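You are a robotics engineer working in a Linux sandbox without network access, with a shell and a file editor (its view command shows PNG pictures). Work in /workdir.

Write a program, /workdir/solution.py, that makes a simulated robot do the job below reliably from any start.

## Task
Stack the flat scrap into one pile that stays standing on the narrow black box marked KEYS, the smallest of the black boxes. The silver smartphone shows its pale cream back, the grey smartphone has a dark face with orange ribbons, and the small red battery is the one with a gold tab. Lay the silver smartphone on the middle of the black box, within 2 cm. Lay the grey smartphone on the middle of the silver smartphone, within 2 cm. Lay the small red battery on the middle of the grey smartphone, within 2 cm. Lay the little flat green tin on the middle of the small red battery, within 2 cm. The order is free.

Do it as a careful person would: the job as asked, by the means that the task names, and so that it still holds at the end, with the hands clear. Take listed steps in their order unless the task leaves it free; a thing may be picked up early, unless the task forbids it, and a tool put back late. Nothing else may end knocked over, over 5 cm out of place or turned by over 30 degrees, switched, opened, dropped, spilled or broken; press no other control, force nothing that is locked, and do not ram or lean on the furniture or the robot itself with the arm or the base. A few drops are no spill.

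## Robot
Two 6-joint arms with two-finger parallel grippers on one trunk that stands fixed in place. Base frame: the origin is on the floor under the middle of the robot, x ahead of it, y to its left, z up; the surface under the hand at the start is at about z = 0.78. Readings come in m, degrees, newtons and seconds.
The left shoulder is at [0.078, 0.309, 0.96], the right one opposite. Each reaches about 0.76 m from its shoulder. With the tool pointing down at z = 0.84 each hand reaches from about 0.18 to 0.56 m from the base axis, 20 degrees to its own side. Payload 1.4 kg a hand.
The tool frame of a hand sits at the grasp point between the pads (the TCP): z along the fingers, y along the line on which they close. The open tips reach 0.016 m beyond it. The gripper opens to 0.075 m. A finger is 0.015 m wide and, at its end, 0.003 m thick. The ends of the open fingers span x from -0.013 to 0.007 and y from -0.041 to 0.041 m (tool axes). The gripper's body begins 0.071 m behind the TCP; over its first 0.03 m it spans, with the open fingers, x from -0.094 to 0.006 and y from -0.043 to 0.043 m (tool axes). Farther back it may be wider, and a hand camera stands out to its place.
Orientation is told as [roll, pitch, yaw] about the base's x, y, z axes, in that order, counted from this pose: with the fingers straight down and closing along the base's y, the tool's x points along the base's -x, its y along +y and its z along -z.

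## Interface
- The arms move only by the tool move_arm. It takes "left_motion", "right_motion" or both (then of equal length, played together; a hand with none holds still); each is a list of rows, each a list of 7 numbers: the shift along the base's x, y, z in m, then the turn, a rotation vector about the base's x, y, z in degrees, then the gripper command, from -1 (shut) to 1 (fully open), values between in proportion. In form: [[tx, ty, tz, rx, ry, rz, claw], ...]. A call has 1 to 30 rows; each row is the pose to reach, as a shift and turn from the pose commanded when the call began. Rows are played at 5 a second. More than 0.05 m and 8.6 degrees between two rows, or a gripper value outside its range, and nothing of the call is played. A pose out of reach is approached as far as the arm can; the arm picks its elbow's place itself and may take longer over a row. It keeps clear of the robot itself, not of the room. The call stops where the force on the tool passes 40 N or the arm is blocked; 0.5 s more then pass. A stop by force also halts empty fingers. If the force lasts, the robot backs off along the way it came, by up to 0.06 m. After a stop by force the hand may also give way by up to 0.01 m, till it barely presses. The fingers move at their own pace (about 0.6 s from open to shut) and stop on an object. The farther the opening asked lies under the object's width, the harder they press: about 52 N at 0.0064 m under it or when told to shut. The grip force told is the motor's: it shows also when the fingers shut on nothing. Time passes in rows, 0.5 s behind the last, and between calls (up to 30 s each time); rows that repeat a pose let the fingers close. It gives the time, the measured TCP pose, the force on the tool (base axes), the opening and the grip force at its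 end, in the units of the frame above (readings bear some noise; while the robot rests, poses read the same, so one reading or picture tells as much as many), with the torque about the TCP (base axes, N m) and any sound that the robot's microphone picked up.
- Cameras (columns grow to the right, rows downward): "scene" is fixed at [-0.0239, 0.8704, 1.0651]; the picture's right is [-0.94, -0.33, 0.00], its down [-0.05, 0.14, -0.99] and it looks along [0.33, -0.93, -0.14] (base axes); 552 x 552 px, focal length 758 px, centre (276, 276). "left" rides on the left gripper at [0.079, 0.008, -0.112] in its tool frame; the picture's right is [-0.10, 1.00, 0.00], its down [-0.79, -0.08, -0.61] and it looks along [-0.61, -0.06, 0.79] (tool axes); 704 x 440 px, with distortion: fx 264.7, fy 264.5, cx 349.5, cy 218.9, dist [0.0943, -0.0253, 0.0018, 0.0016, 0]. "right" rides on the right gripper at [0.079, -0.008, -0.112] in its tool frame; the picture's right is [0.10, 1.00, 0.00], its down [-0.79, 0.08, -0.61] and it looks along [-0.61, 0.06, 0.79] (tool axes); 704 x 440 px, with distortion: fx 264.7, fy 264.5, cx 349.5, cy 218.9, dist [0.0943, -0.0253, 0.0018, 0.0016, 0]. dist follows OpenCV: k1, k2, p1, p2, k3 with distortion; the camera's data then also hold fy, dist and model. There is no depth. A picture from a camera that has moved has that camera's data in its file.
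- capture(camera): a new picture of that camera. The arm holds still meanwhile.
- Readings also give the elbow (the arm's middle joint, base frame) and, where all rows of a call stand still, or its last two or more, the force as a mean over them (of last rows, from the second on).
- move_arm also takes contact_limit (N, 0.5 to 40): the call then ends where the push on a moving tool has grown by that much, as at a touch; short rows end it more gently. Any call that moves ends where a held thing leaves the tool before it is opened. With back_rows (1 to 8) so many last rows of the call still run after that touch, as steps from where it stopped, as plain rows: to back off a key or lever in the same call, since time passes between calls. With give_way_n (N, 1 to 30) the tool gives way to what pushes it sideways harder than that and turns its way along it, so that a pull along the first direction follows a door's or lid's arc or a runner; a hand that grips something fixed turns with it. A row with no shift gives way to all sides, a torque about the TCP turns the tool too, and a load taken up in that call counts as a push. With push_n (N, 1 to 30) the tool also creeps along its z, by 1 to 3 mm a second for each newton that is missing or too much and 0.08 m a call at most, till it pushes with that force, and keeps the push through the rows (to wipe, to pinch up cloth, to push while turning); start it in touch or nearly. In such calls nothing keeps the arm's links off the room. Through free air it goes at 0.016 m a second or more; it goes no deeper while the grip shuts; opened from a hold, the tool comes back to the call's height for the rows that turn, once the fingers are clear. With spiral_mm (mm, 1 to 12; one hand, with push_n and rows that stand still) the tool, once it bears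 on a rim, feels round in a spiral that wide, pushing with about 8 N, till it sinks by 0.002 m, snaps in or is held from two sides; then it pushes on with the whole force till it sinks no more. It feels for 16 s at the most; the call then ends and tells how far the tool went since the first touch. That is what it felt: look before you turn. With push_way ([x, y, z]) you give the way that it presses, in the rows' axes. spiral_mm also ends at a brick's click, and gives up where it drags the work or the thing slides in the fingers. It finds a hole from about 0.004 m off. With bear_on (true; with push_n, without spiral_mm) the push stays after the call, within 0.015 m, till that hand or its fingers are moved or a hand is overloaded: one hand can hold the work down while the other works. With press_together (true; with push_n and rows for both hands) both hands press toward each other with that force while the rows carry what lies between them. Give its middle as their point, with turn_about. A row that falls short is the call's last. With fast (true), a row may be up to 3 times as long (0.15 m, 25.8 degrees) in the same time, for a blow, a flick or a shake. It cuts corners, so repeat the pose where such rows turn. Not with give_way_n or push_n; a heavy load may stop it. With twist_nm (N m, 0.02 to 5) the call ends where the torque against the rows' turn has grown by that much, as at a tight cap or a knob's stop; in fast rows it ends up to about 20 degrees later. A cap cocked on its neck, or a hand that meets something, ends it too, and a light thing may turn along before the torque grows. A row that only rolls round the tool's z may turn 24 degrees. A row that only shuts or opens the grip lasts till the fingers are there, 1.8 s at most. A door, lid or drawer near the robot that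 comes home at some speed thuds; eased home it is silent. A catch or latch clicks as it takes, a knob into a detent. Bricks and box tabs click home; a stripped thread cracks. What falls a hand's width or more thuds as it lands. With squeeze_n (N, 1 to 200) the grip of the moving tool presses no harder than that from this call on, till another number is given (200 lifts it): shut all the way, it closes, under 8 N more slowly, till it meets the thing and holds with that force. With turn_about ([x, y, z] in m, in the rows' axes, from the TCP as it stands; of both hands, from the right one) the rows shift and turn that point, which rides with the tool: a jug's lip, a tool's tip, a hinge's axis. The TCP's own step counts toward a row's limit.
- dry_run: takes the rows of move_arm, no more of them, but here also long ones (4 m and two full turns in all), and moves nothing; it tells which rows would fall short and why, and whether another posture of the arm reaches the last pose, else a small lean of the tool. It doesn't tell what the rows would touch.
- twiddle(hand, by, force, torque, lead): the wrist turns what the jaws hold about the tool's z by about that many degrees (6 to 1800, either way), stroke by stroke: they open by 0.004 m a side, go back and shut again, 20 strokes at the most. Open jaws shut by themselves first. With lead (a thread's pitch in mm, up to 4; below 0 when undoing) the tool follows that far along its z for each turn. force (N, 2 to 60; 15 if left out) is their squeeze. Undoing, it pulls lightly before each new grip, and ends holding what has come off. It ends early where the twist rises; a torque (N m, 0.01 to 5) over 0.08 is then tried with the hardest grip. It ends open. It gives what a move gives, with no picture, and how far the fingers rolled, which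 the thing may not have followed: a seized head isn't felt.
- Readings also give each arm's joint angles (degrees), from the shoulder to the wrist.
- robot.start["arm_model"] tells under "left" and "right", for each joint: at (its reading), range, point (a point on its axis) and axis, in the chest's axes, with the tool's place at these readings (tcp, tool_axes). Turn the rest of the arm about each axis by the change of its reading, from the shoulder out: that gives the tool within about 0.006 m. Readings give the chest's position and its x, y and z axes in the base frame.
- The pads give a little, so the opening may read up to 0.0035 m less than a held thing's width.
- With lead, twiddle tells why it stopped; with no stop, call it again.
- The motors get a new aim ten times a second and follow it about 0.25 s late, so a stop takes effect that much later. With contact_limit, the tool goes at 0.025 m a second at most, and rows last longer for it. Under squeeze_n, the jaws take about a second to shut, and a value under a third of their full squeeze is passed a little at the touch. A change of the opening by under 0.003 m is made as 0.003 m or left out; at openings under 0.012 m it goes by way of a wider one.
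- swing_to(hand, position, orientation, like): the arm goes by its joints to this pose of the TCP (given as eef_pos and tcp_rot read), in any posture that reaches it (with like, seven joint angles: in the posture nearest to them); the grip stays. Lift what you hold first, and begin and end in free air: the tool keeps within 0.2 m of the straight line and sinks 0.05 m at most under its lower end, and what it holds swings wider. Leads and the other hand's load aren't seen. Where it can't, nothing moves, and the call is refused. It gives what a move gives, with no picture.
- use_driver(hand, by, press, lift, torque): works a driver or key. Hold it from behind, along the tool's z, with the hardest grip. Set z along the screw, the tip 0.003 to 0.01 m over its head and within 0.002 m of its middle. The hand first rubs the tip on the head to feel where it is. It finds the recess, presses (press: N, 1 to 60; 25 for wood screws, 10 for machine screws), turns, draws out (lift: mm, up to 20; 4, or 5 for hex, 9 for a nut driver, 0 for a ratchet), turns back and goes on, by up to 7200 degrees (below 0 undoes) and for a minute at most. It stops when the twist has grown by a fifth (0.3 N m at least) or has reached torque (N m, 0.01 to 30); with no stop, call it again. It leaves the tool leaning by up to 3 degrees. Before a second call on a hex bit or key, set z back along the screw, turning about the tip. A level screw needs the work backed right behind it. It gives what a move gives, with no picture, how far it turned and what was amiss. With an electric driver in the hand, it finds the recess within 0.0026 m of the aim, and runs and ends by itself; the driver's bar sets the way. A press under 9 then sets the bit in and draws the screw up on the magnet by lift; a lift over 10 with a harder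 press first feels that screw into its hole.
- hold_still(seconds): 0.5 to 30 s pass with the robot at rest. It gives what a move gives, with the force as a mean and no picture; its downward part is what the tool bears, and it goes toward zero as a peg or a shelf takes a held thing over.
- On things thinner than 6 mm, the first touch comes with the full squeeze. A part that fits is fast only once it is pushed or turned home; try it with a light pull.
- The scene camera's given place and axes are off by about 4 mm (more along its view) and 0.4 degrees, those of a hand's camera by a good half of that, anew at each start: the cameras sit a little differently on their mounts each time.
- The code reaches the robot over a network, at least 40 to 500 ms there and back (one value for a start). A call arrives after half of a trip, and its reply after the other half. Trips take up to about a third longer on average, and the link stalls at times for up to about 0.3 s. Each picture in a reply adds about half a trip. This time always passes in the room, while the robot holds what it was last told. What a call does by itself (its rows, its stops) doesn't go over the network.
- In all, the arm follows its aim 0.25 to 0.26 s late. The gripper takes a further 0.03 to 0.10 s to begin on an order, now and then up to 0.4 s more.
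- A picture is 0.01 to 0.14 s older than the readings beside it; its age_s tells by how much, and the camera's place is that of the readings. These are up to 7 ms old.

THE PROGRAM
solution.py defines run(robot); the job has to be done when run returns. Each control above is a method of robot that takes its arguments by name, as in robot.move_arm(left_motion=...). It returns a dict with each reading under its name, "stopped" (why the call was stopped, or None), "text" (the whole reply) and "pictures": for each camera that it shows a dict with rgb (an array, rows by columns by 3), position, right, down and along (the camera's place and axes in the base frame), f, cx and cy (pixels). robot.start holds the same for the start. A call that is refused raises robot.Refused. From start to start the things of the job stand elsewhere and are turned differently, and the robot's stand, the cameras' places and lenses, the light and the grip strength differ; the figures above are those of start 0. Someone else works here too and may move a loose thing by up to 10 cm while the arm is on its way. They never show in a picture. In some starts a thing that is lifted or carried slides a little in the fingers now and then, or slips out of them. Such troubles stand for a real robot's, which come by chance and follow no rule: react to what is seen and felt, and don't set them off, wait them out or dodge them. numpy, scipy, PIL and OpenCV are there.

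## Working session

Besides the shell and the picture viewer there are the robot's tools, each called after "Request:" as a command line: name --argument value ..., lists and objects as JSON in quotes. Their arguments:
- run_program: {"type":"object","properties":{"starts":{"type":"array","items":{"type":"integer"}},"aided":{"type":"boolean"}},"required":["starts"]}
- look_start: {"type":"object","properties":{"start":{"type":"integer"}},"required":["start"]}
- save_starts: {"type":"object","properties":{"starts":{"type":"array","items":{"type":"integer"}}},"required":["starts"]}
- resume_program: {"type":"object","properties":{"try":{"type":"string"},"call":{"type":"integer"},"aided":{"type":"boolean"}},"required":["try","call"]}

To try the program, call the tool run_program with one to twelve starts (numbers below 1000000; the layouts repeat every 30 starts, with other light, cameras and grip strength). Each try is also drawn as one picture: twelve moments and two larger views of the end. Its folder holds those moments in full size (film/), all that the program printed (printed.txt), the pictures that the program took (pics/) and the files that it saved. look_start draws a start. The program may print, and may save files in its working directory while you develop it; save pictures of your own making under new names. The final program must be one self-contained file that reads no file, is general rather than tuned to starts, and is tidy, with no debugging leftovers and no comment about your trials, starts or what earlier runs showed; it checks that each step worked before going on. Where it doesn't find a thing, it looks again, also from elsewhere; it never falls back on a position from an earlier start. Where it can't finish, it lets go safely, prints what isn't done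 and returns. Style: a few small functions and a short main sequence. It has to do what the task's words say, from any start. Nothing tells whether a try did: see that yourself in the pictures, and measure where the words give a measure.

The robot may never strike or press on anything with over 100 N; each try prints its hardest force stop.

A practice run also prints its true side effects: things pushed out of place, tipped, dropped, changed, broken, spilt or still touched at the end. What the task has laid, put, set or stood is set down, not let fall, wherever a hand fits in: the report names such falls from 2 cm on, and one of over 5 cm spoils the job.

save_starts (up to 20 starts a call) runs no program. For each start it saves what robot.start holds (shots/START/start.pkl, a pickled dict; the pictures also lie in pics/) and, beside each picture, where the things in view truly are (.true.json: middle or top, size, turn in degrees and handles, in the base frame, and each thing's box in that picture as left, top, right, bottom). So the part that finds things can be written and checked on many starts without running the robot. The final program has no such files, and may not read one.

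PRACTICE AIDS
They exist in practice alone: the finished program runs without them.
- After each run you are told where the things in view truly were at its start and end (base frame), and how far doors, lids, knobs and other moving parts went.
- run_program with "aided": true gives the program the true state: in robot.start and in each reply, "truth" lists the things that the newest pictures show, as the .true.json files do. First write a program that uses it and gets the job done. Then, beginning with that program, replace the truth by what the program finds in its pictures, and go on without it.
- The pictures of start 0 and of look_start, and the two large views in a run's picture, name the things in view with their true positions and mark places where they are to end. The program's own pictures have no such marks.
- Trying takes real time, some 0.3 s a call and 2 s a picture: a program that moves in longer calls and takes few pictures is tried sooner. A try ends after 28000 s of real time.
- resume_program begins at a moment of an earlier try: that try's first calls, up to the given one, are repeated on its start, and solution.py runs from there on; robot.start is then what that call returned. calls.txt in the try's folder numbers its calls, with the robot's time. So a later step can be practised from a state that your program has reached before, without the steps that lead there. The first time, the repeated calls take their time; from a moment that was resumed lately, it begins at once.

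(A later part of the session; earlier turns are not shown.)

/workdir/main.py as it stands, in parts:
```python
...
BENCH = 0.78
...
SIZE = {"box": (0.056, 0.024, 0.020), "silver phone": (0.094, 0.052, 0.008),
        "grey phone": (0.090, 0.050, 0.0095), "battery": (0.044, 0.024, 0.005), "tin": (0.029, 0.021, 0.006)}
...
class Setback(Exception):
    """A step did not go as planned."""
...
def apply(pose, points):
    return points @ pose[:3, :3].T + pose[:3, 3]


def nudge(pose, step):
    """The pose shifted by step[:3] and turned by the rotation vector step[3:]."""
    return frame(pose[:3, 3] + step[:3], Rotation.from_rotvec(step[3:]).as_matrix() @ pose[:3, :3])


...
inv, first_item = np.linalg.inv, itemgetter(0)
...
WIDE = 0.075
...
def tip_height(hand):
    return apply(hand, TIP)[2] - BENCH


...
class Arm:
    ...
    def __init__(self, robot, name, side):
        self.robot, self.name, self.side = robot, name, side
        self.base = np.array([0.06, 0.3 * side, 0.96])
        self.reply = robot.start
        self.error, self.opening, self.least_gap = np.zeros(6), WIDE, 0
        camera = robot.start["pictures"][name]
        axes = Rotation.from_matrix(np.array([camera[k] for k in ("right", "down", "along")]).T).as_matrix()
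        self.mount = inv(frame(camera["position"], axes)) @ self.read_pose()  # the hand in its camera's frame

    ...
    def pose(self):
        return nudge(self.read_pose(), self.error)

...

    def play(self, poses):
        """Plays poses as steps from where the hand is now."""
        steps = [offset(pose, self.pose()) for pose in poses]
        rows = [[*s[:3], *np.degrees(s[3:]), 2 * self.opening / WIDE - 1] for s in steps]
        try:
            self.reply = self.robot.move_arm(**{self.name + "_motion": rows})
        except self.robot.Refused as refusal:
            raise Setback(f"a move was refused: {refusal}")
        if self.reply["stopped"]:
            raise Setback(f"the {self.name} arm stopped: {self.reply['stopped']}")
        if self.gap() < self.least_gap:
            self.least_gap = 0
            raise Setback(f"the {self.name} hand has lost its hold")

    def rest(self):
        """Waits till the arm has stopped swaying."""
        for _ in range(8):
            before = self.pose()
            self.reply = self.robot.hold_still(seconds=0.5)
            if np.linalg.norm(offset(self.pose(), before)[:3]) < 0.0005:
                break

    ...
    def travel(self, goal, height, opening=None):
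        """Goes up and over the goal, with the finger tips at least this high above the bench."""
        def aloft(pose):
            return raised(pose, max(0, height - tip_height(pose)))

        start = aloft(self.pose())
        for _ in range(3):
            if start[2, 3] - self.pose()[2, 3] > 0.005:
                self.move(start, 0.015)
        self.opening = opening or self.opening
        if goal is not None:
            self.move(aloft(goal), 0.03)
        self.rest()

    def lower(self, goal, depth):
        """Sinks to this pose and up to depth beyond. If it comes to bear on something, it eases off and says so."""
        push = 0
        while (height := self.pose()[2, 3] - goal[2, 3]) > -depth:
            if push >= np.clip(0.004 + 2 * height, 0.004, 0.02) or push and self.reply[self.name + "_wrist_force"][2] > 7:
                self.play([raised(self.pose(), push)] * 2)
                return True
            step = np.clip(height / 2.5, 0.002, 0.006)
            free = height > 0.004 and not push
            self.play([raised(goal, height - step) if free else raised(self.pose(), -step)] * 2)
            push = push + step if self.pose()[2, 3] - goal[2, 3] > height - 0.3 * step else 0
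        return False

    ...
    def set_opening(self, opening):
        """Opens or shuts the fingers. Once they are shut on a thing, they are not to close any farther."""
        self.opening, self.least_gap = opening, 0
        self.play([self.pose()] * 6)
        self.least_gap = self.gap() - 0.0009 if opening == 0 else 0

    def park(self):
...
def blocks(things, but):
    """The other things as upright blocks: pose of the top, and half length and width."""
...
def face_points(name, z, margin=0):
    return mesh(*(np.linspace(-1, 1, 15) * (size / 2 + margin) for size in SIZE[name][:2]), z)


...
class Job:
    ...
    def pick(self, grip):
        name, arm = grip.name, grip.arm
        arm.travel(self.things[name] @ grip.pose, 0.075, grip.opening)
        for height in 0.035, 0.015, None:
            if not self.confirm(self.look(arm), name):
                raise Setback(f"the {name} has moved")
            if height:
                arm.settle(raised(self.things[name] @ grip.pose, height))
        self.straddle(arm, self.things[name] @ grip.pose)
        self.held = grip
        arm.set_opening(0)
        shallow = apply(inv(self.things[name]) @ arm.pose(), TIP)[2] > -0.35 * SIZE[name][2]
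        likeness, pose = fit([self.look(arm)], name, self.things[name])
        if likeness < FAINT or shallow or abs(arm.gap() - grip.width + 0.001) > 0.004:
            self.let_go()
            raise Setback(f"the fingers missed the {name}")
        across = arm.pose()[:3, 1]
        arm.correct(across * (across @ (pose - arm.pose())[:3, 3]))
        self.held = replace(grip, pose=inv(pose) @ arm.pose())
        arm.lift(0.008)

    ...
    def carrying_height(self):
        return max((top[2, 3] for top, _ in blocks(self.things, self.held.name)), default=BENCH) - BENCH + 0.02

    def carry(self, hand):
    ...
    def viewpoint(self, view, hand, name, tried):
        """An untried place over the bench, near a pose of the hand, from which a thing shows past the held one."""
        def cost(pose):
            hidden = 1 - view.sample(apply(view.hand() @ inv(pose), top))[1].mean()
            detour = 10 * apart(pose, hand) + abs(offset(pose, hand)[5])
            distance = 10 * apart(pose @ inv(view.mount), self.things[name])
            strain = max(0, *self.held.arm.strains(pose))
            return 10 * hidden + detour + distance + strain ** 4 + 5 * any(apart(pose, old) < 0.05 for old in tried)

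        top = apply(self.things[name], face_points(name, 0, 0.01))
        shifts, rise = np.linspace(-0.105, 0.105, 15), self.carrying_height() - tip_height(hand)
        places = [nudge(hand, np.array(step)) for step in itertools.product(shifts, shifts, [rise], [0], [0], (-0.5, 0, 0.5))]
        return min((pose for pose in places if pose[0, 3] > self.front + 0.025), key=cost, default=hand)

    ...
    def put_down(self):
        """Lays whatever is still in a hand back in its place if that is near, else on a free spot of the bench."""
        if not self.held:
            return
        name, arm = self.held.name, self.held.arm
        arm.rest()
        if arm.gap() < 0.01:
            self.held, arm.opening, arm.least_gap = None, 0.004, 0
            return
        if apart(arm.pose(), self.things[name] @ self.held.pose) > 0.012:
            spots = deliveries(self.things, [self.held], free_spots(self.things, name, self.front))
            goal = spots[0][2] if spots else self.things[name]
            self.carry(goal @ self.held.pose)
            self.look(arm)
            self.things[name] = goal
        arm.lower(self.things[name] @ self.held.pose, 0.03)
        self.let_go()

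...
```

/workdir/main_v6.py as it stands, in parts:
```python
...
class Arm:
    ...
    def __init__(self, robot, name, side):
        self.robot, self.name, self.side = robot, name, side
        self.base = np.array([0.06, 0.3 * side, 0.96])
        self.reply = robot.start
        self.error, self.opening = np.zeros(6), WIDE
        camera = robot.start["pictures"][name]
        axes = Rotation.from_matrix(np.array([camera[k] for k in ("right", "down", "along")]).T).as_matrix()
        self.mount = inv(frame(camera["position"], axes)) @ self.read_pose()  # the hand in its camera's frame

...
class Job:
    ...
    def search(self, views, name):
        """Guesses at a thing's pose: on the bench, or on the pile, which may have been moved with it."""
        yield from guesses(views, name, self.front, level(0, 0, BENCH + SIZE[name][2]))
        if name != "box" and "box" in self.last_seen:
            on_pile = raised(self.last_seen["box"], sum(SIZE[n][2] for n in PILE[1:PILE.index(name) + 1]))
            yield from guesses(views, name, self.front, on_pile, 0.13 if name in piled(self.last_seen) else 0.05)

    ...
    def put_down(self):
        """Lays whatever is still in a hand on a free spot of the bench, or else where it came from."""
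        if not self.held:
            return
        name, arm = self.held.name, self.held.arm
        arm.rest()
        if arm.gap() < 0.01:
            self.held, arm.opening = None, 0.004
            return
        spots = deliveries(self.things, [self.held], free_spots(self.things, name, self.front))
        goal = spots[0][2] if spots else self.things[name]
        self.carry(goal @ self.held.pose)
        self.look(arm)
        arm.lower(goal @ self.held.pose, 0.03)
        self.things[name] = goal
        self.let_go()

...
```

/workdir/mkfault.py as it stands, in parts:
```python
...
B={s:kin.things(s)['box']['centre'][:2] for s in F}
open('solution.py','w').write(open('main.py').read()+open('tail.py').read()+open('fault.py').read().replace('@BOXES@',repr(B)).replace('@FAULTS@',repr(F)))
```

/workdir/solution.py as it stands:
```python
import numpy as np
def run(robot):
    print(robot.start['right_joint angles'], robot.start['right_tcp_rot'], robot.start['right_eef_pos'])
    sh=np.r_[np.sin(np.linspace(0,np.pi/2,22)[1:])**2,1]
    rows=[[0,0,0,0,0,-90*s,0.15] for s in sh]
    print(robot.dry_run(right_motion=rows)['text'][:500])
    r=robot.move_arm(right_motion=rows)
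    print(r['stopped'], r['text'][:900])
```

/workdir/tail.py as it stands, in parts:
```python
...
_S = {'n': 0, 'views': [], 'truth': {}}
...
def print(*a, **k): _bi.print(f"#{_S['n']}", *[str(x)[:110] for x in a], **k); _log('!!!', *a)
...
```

```bash
cd /workdir && python - <<'E'
import re,glob,numpy as np
rows=[]
for f in sorted(glob.glob('runs/01[0-6]*/log.txt')):
    if '016_start11' in f or '016_start10' in f: continue
    n=0;prev=None
    for l in open(f):
        m=re.search(r'#(\d+)',l)
        if m: n=m.group(1); prev=None
        m=re.search(r'FIT locate<watch_hold<(\w+) (.*) s=([\d.]+) own\[(.*?)\]',l)
        if not m: continue
        o=np.array([float(x) for x in m.group(4).split()]); s=float(m.group(3))
        if prev: rows.append((round(s-prev,2),prev,f[5:-8],n,m.group(1),m.group(2),o))
        prev=s
rows.sort(key=lambda r:-r[0])
for r in rows[:16]: print(*r)
print('lowest')
rows.sort(key=lambda r:r[1])
for r in rows[:12]: print(*r)
E
```

```text
0.23 0.39 014_start40 57 aim silver phone [ 3.3  0.1 -4.4  2.1  0.3  1.6]
0.21 0.6 014_start47 60 aim silver phone [ 4.6 -0.2 -5.2  0.2 -0.8 -0.1]
0.12 0.58 014_start40 128 place grey phone [-3.2  0.  -5.5  5.5  8.7  0.1]
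0.12 0.58 014_start40 133 place grey phone [-3.1 -0.1 -5.4  5.5  8.2  0. ]
0.11 0.66 011_start31 200 place grey phone [-1.3  0.  -0.2  1.2  3.1 -0.7]
0.11 0.66 015_start87 122 aim silver phone [-0.8 -0.1  0.2  0.3 -1.   0.4]
0.1 0.66 011_start31 193 aim grey phone [-0.3  0.1  0.6  1.   2.4 -0.6]
0.1 0.67 011_start31 197 place grey phone [-1.2  0.  -0.2  0.8  3.  -0.6]
0.06 0.68 011_start36 127 aim grey phone [ 2.3  0.2  2.2 -0.4  0.  -0.1]
0.06 0.67 011_start55 208 aim grey phone [ 2.6  0.   3.3  0.8 -1.  -0.6]
0.06 0.53 012_start36 144 place grey phone [ 2.3  0.2  1.6  0.2  0.4 -0. ]
0.06 0.53 012_start36 146 place grey phone [ 2.4  0.2  1.7 -0.3  0.3  0.3]
0.06 0.57 014_start86 119 aim grey phone [ 2.9 -0.   1.9  1.4 -0.4  0.2]
0.06 0.57 014_start86 126 place grey phone [ 3.   0.   1.8  0.8 -0.2  0.3]
0.05 0.56 010_start56 117 aim grey phone [ 2.5  0.2  1.7  0.7 -0.2  0.4]
0.05 0.67 011_start36 131 place grey phone [ 1.8  0.2  1.8 -0.4  0.2 -0.1]
lowest
0.04 0.3 014_start57 118 aim silver phone [ 8.7 -0.5 -5.9  0.8 -2.4 -0.6]
0.23 0.39 014_start40 57 aim silver phone [ 3.3  0.1 -4.4  2.1  0.3  1.6]
0.03 0.45 015_start87 132 place silver phone [ 3.8  0.1 -1.8  1.7 -2.8  0.5]
-0.08 0.46 015_start87 127 place silver phone [ 3.8  0.1 -2.1  0.8 -2.5  0.3]
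0.03 0.5 011_start32 136 aim grey phone [ 0.3  0.2  0.2 -3.2 -2.5  0.5]
0.01 0.52 014_start41 122 aim grey phone [-0.3 -0.1 -0.3  1.9  0.1 -0.8]
0.01 0.52 014_start41 129 place grey phone [ 0.1 -0.1  0.2  2.  -0.3 -0.6]
-0.19 0.52 015_start87 118 aim silver phone [-0.2  0.4 -0.2  1.6 -0.5  0.8]
0.06 0.53 012_start36 144 place grey phone [ 2.3  0.2  1.6  0.2  0.4 -0. ]
0.06 0.53 012_start36 146 place grey phone [ 2.4  0.2  1.7 -0.3  0.3  0.3]
0.02 0.53 011_start32 144 place grey phone [-0.2 -0.1 -0.5  0.3 -1.1  0.1]
0.0 0.53 014_start53 311 place tin [ 0.9  7.2 11.9 11.4  2.5 -1.9]
```

```bash
cd /workdir && export OMP_NUM_THREADS=1 OPENBLAS_NUM_THREADS=1 && python - <<'E'
s=open('main.py').read()
def rep(a,b):
    global s
    assert s.count(a)==1,(s.count(a),a)
    s=s.replace(a,b)
rep('''        self.error, self.opening, self.least_gap = np.zeros(6), WIDE, 0
''','''        self.error, self.opening = np.zeros(6), WIDE
''')
rep('''    def play(self, poses):''','''    def check(self, reply):
        """Takes a call's readings: it must have run through, and gripping fingers must not have closed any farther."""
        gripped, gap = self.reply[self.name + "_gripper_force"] > 10, self.gap()
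        self.reply = reply
        if gripped and self.gap() < gap - 0.0009:
            raise Setback(f"the {self.name} hand has lost its hold")
        if reply["stopped"]:
            raise Setback(f"the {self.name} arm stopped: {reply['stopped']}")

    def play(self, poses):''')
rep('''            self.reply = self.robot.move_arm(**{self.name + "_motion": rows})
''','''            self.check(self.robot.move_arm(**{self.name + "_motion": rows}))
''')
rep('''        if self.reply["stopped"]:
            raise Setback(f"the {self.name} arm stopped: {self.reply['stopped']}")
        if self.gap() < self.least_gap:
            self.least_gap = 0
            raise Setback(f"the {self.name} hand has lost its hold")
''','')
rep('''            self.reply = self.robot.hold_still(seconds=0.5)
''','''            self.check(self.robot.hold_still(seconds=0.5))
''')
rep('''        """Opens or shuts the fingers. Once they are shut on a thing, they are not to close any farther."""
        self.opening, self.least_gap = opening, 0
        self.play([self.pose()] * 6)
        self.least_gap = self.gap() - 0.0009 if opening == 0 else 0
''','''        self.opening = opening
        self.play([self.pose()] * 6)
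''')
rep('''            self.held, arm.opening, arm.least_gap = None, 0.004, 0
''','''            self.held, arm.opening = None, 0.004
''')
rep('''        return max((top[2, 3] for top, _ in blocks(self.things, self.held.name)), default=BENCH) - BENCH + 0.02
''','''        """The height of the finger tips at which the held thing clears all others, though the arm dips on its way."""
        name, hand = self.held.name, self.held.arm.pose()
        underside = apply(hand @ inv(self.held.pose), face_points(name, -SIZE[name][2]))
        highest = max((top[2, 3] for top, _ in blocks(self.things, name)), default=BENCH)
        return highest + 0.023 + tip_height(hand) - underside[..., 2].min()
''')
open('main.py','w').write(s)

t=open('fault.py').read()
t=t.replace("    arm.set_opening(0)\n","    arm.set_opening(0); raise Setback('injected')\n")
t+='''
_build = Job.build
def _fbuild(self):
    if _S['n'] > 900: raise SystemExit
    _build(self)
Job.build = _fbuild
_pick = Job.pick
def _fpick(self, grip):
    if _S['n'] > 900: raise SystemExit
    _pick(self, grip)
Job.pick = _fpick
_surv2 = Job.survey
def _fsurv2(self, shift):
    _S['surveys'] = _S.get('surveys', 0) + 1
    if _S['surveys'] > 7: raise SystemExit
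    _surv2(self, shift)
Job.survey = _fsurv2
_run3 = run
def run(robot):
    try: _run3(robot)
    except SystemExit: print('CAPPED')
'''
open('fault.py','w').write(t)
E
awk 'length>120{print FILENAME": "FNR": "length}' main.py; cat main.py tail.py > solution.py; python -c "import solution"
```

```text
main.py: 497: 122
main.py: 830: 126
```

```bash
cd /workdir && python - <<'E'
s=open('main.py').read()
def rep(a,b):
    global s
    assert s.count(a)==1,(s.count(a),a)
    s=s.replace(a,b)
rep('''            if push >= np.clip(0.004 + 2 * height, 0.004, 0.02) or push and self.reply[self.name + "_wrist_force"][2] > 7:
''','''            force = self.reply[self.name + "_wrist_force"][2]
            if push >= np.clip(0.004 + 2 * height, 0.004, 0.02) or push and force > 7:
''')
rep('''        places = [nudge(hand, np.array(step)) for step in itertools.product(shifts, shifts, [rise], [0], [0], (-0.5, 0, 0.5))]
''','''        places = [nudge(hand, np.array([x, y, rise, 0, 0, turn]))
                  for x in shifts for y in shifts for turn in (-0.5, 0, 0.5)]
''')
open('main.py','w').write(s)
E
awk 'length>120{print FILENAME": "FNR": "length}' main.py; cat main.py tail.py > solution.py; python -c "import solution"; cp main.py main_v7.py
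```

```text
(no output)
```

Request:
run_program --starts '[71,66,93,77,75,80]'

```text
start 71: the program ran to its end; ended at 460 s after 319 calls; force stops 0; side effects: none; picture: runs/018_start71/film.png
truly, at the start (base frame, m): old smartphone middle [0.426, 0.225, 0.784], turned -90.0 degrees; spares box middle [0.331, -0.028, 0.79], turned -53.0 degrees; old smartphone middle [0.37, -0.12, 0.783], turned -90.0 degrees; small scrap battery middle [0.506, 0.066, 0.782], turned -90.0 degrees; solder wick tin middle [0.467, -0.023, 0.783], turned -89.0 degrees; phone display middle [0.37, -0.118, 0.795], turned -93.0 degrees; USB cable plug middle [0.668, 0.278, 0.898], turned -92.0 degrees; USB cable middle [0.67, 0.282, 1.118]; USB cable middle [0.689, 0.288, 1.101]; USB cable plug middle [0.689, 0.28, 0.863], turned -100.0 degrees; iron cord middle [0.602, -0.252, 0.786]; USB cable middle [0.712, 0.284, 1.096]; flux syringe middle [0.678, 0.292, 0.789], turned -155.0 degrees; masking tape roll middle [0.668, 0.399, 0.928], turned 0.0 degrees; USB cable plug middle [0.71, 0.268, 0.859], turned -90.0 degrees
truly, at the end (base frame, m): old smartphone middle [0.331, -0.027, 0.804], turned -7.0 degrees; spares box middle [0.331, -0.028, 0.79], turned -53.0 degrees; old smartphone middle [0.331, -0.029, 0.811], turned -55.0 degrees; small scrap battery middle [0.337, -0.041, 0.82], turned -174.0 degrees; solder wick tin middle [0.337, -0.042, 0.826], turned 6.0 degrees; soldering iron middle [0.615, -0.524, 0.811], turned 0.0 degrees; iron rest middle [0.615, -0.515, 0.8], turned -90.0 degrees; iron cord middle [0.602, -0.252, 0.786]; USB cable plug middle [0.668, 0.278, 0.898], turned -92.0 degrees; card reader middle [0.651, 0.368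, 0.784], turned -178.0 degrees; phone display middle [0.329, -0.028, 0.823], turned -56.0 degrees; speaker board middle [0.575, -0.65, 0.781], turned -90.0 degrees; USB cable middle [0.689, 0.288, 1.101]; USB cable plug middle [0.689, 0.28, 0.863], turned -100.0 degrees
truly, parts that move: station heat knob turns from -120 (shut) to 120 (open) degrees: -120 at the start, -120 to -120 on the way, -120 at the end; station power switch turns from -10 (shut) to 10 (open) degrees: -10 at the start, -10 to -10 on the way, -10 at the end
#319 The pile stands.

start 66: the program ran to its end; ended at 413 s after 305 calls; force stops 0; side effects: none; picture: runs/018_start66/film.png
truly, at the start (base frame, m): old smartphone middle [0.339, 0.236, 0.784], turned -90.0 degrees; spares box middle [0.405, -0.077, 0.79], turned 7.0 degrees; old smartphone middle [0.32, -0.12, 0.783], turned -90.0 degrees; small scrap battery middle [0.321, 0.153, 0.782], turned -90.0 degrees; solder wick tin middle [0.479, -0.106, 0.783], turned 10.0 degrees; phone display middle [0.32, -0.118, 0.795], turned -93.0 degrees; charging socket middle [0.545, 0.276, 0.781], turned -40.0 degrees; charging socket middle [0.555, 0.095, 0.781], turned -80.0 degrees; USB cable plug middle [0.618, 0.278, 0.898], turned -92.0 degrees; USB cable plug middle [0.639, 0.28, 0.863], turned -100.0 degrees; USB cable middle [0.62, 0.282, 1.118]; flux syringe middle [0.628, 0.292, 0.789], turned -155.0 degrees; USB cable middle [0.639, 0.288, 1.101]; masking tape roll middle [0.618, 0.399, 0.928], turned 0.0 degrees; card reader middle [0.601, 0.368, 0.784], turned -178.0 degrees; USB cable middle [0.662, 0.284, 1.096]
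truly, at the end (base frame, m): old smartphone middle [0.407, -0.077, 0.804], turned -37.0 degrees; spares box middle [0.405, -0.077, 0.79], turned 8.0 degrees; old smartphone middle [0.408, -0.077, 0.811], turned -175.0 degrees; small scrap battery middle [0.396, -0.076, 0.82], turned -112.0 degrees; solder wick tin middle [0.396, -0.077, 0.826], turned 3.0 degrees; soldering iron middle [0.565, -0.524, 0.811], turned 0.0 degrees; iron rest middle [0.565, -0.515, 0.8], turned -90.0 degrees; charging socket middle [0.545, 0.276, 0.781], turned -40.0 degrees; iron cord middle [0.552, -0.252, 0.786]; speaker board middle [0.525, -0.65, 0.781], turned -90.0 degrees; phone display middle [0.411, -0.078, 0.823], turned -175.0 degrees; USB cable plug middle [0.639, 0.28, 0.863], turned -100.0 degrees; flux syringe middle [0.628, 0.292, 0.789], turned -155.0 degrees; USB cable middle [0.662, 0.284, 1.096]; USB cable plug middle [0.66, 0.268, 0.859], turned -90.0 degrees; USB cable middle [0.684, 0.325, 1.095]
truly, parts that move: station heat knob turns from -120 (shut) to 120 (open) degrees: -120 at the start, -120 to -120 on the way, -120 at the end; station power switch turns from -10 (shut) to 10 (open) degrees: -10 at the start, -10 to -10 on the way, -10 at the end
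#282 Setback: the tin has not stayed where it was laid.
#305 The pile stands.

start 93: the program ran to its end; ended at 1732 s after 965 calls; force stops 0; side effects: stack display was pushed out of place; picture: runs/018_start93/film.png
truly, at the start (base frame, m): old smartphone middle [0.347, 0.037, 0.784], turned -90.0 degrees; spares box middle [0.26, -0.185, 0.79], turned -89.0 degrees; old smartphone middle [0.32, -0.22, 0.783], turned -90.0 degrees; small scrap battery middle [0.412, 0.007, 0.782], turned -90.0 degrees; solder wick tin middle [0.413, -0.068, 0.783], turned 0.0 degrees; phone display middle [0.32, -0.218, 0.795], turned -93.0 degrees; iron cord middle [0.552, -0.352, 0.786]; charging socket middle [0.545, 0.176, 0.781], turned -40.0 degrees; SIM adapter middle [0.632, -0.327, 0.781], turned 4.0 degrees; USB cable plug middle [0.618, 0.178, 0.898], turned -92.0 degrees; station heat knob middle [0.649, -0.336, 0.807], turned to -120.0 degrees (shut -120.0, open 120.0); plastic card middle [0.665, -0.294, 0.78], turned -178.0 degrees; USB cable plug middle [0.639, 0.18, 0.863], turned -100.0 degrees; station power switch middle [0.685, -0.32, 0.813], turned to -10.0 degrees (shut -10.0, open 10.0); USB cable middle [0.62, 0.182, 1.118]; flux syringe middle [0.628, 0.192, 0.789], turned -155.0 degrees
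truly, at the end (base frame, m): old smartphone middle [0.262, -0.186, 0.804], turned -88.0 degrees; spares box middle [0.26, -0.185, 0.79], turned -89.0 degrees; old smartphone middle [0.329, -0.091, 0.783], turned 132.0 degrees; small scrap battery middle [0.412, 0.007, 0.782], turned -90.0 degrees; solder wick tin middle [0.413, -0.068, 0.783], turned 0.0 degrees; iron cord middle [0.552, -0.352, 0.786]; masking tape roll middle [0.618, 0.299, 0.928], turned 0.0 degrees; soldering iron middle [0.565, -0.624, 0.811], turned 0.0 degrees; card reader middle [0.601, 0.268, 0.784], turned -178.0 degrees; USB cable plug middle [0.618, 0.178, 0.898], turned -92.0 degrees; iron rest middle [0.565, -0.615, 0.8], turned -90.0 degrees; USB cable middle [0.62, 0.182, 1.118]; station heat knob middle [0.649, -0.336, 0.807], turned to -120.0 degrees (shut -120.0, open 120.0); SIM adapter middle [0.632, -0.327, 0.781], turned 4.0 degrees; USB cable middle [0.639, 0.188, 1.101]; USB cable plug middle [0.639, 0.18, 0.863], turned -100.0 degrees
truly, parts that move: station heat knob turns from -120 (shut) to 120 (open) degrees: -120 at the start, -120 to -120 on the way, -120 at the end; station power switch turns from -10 (shut) to 10 (open) degrees: -10 at the start, -10 to -10 on the way, -10 at the end
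#24 via bench: grey phone
#179 Setback: the right hand has lost its hold.
#260 Setback: the grey phone doesn't come to rest at the right height.
#348 Setback: the fingers missed the grey phone.
#420 Setback: the grey phone doesn't come to rest at the right height.
#500 Setback: something is in the fingers' way.
#547 Setback: something is in the fingers' way.
#586 Setback: something is in the fingers' way.
#627 Setback: something is in the fingers' way.
#669 Setback: something is in the fingers' way.
#711 Setback: something is in the fingers' way.
#757 Setback: something is in the fingers' way.
#799 Setback: something is in the fingers' way.
#838 Setback: something is in the fingers' way.
#878 Setback: something is in the fingers' way.
#918 Setback: something is in the fingers' way.
#961 Setback: something is in the fingers' way.
#965
  Not done: the pile is unchecked or lacks these things:
  grey phone
  battery
  tin

start 77: the program ran to its end; ended at 823 s after 454 calls; force stops 0; side effects: none; picture: runs/018_start77/film.png
truly, at the start (base frame, m): old smartphone middle [0.496, 0.203, 0.784], turned -90.0 degrees; spares box middle [0.369, -0.07, 0.79], turned -34.0 degrees; old smartphone middle [0.42, -0.17, 0.783], turned -90.0 degrees; small scrap battery middle [0.434, 0.036, 0.782], turned -90.0 degrees; solder wick tin middle [0.539, -0.073, 0.783], turned 27.0 degrees; phone display middle [0.42, -0.168, 0.795], turned -93.0 degrees
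truly, at the end (base frame, m): old smartphone middle [0.368, -0.069, 0.804], turned -154.0 degrees; spares box middle [0.372, -0.069, 0.79], turned -35.0 degrees; old smartphone middle [0.371, -0.071, 0.811], turned 143.0 degrees; small scrap battery middle [0.36, -0.063, 0.82], turned -153.0 degrees; solder wick tin middle [0.358, -0.064, 0.826], turned -48.0 degrees; phone display middle [0.372, -0.071, 0.823], turned 143.0 degrees; iron cord middle [0.652, -0.302, 0.786]
truly, parts that move: station heat knob turns from -120 (shut) to 120 (open) degrees: -120 at the start, -120 to -120 on the way, -120 at the end; station power switch turns from -10 (shut) to 10 (open) degrees: -10 at the start, -10 to -10 on the way, -10 at the end
#295 Setback: a move was refused: row 1 steps farther than a row can; nothing moved.
#454 The pile stands.

start 75: the program ran to its end; ended at 534 s after 369 calls; force stops 0; side effects: none; picture: runs/018_start75/film.png
truly, at the start (base frame, m): old smartphone middle [0.344, 0.231, 0.784], turned -90.0 degrees; spares box middle [0.354, -0.022, 0.79], turned 46.0 degrees; old smartphone middle [0.32, -0.12, 0.783], turned -90.0 degrees; small scrap battery middle [0.356, 0.083, 0.782], turned -90.0 degrees; solder wick tin middle [0.436, -0.124, 0.783], turned 71.0 degrees; phone display middle [0.32, -0.118, 0.795], turned -93.0 degrees; USB cable middle [0.62, 0.282, 1.118]; USB cable plug middle [0.66, 0.268, 0.859], turned -90.0 degrees; flux syringe middle [0.628, 0.292, 0.789], turned -155.0 degrees; USB cable middle [0.639, 0.288, 1.101]; iron cord middle [0.552, -0.252, 0.786]; USB cable middle [0.662, 0.284, 1.096]; masking tape roll middle [0.618, 0.399, 0.928], turned 0.0 degrees; cleaning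 brush middle [0.659, 0.319, 0.786], turned -170.0 degrees; USB cable middle [0.684, 0.325, 1.095]
truly, at the end (base frame, m): old smartphone middle [0.351, -0.022, 0.804], turned 16.0 degrees; spares box middle [0.354, -0.022, 0.79], turned 46.0 degrees; old smartphone middle [0.353, -0.021, 0.811], turned -136.0 degrees; small scrap battery middle [0.345, -0.029, 0.82], turned -74.0 degrees; solder wick tin middle [0.347, -0.027, 0.826], turned 106.0 degrees; soldering iron middle [0.565, -0.524, 0.811], turned 0.0 degrees; USB cable plug middle [0.618, 0.278, 0.898], turned -92.0 degrees; iron rest middle [0.565, -0.515, 0.8], turned -90.0 degrees; iron cord middle [0.552, -0.252, 0.786]; card reader middle [0.601, 0.368, 0.784], turned -178.0 degrees; USB cable middle [0.639, 0.288, 1.101]; USB cable plug middle [0.639, 0.28, 0.863], turned -100.0 degrees; speaker board middle [0.525, -0.65, 0.781], turned -90.0 degrees; flux syringe middle [0.628, 0.292, 0.789], turned -155.0 degrees; USB cable middle [0.662, 0.284, 1.096]; USB cable plug middle [0.66, 0.268, 0.859], turned -90.0 degrees
truly, parts that move: station heat knob turns from -120 (shut) to 120 (open) degrees: -120 at the start, -120 to -120 on the way, -120 at the end; station power switch turns from -10 (shut) to 10 (open) degrees: -10 at the start, -10 to -10 on the way, -10 at the end
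#50 Setback: the left hand has lost its hold.
#369 The pile stands.

start 80: the program ran to its end; ended at 558 s after 392 calls; force stops 0; side effects: none; picture: runs/018_start80/film.png
truly, at the start (base frame, m): old smartphone middle [0.376, 0.078, 0.784], turned -90.0 degrees; spares box middle [0.417, -0.128, 0.79], turned -89.0 degrees; old smartphone middle [0.32, -0.22, 0.783], turned -90.0 degrees; small scrap battery middle [0.455, -0.068, 0.782], turned -90.0 degrees; solder wick tin middle [0.46, -0.284, 0.783], turned 101.0 degrees; phone display middle [0.32, -0.218, 0.795], turned -93.0 degrees; iron cord middle [0.552, -0.352, 0.786]; masking tape roll middle [0.618, 0.299, 0.928], turned 0.0 degrees; card reader middle [0.601, 0.268, 0.784], turned -178.0 degrees; charging socket middle [0.545, 0.176, 0.781], turned -40.0 degrees; SIM adapter middle [0.632, -0.327, 0.781], turned 4.0 degrees; charging socket middle [0.555, -0.005, 0.781], turned -80.0 degrees; earphone bud middle [0.596, 0.172, 1.078], turned -91.0 degrees; USB cable plug middle [0.618, 0.178, 0.898], turned -92.0 degrees; plastic card middle [0.665, -0.294, 0.78], turned -178.0 degrees; sticker film middle [0.678, -0.247, 0.781], turned -166.0 degrees
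truly, at the end (base frame, m): old smartphone middle [0.416, -0.127, 0.804], turned 122.0 degrees; spares box middle [0.417, -0.128, 0.79], turned -89.0 degrees; old smartphone middle [0.412, -0.123, 0.811], turned -62.0 degrees; small scrap battery middle [0.42, -0.136, 0.82], turned 5.0 degrees; solder wick tin middle [0.419, -0.137, 0.826], turned -175.0 degrees; iron cord middle [0.552, -0.352, 0.786]; masking tape roll middle [0.618, 0.299, 0.928], turned 0.0 degrees; phone display middle [0.414, -0.124, 0.823], turned -59.0 degrees; soldering iron middle [0.565, -0.624, 0.811], turned 0.0 degrees; iron rest middle [0.565, -0.615, 0.8], turned -90.0 degrees; card reader middle [0.601, 0.268, 0.784], turned -178.0 degrees; earphone bud middle [0.596, 0.172, 1.078], turned -91.0 degrees; station heat knob middle [0.649, -0.336, 0.807], turned to -120.0 degrees (shut -120.0, open 120.0); SIM adapter middle [0.632, -0.327, 0.781], turned 4.0 degrees; USB cable plug middle [0.618, 0.178, 0.898], turned -92.0 degrees; USB cable middle [0.62, 0.182, 1.118]
truly, parts that move: station heat knob turns from -120 (shut) to 120 (open) degrees: -120 at the start, -120 to -120 on the way, -120 at the end; station power switch turns from -10 (shut) to 10 (open) degrees: -10 at the start, -10 to -10 on the way, -10 at the end
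#30 Setback: the silver phone has moved.
#150 Setback: the right hand has lost its hold.
#392 The pile stands.
```

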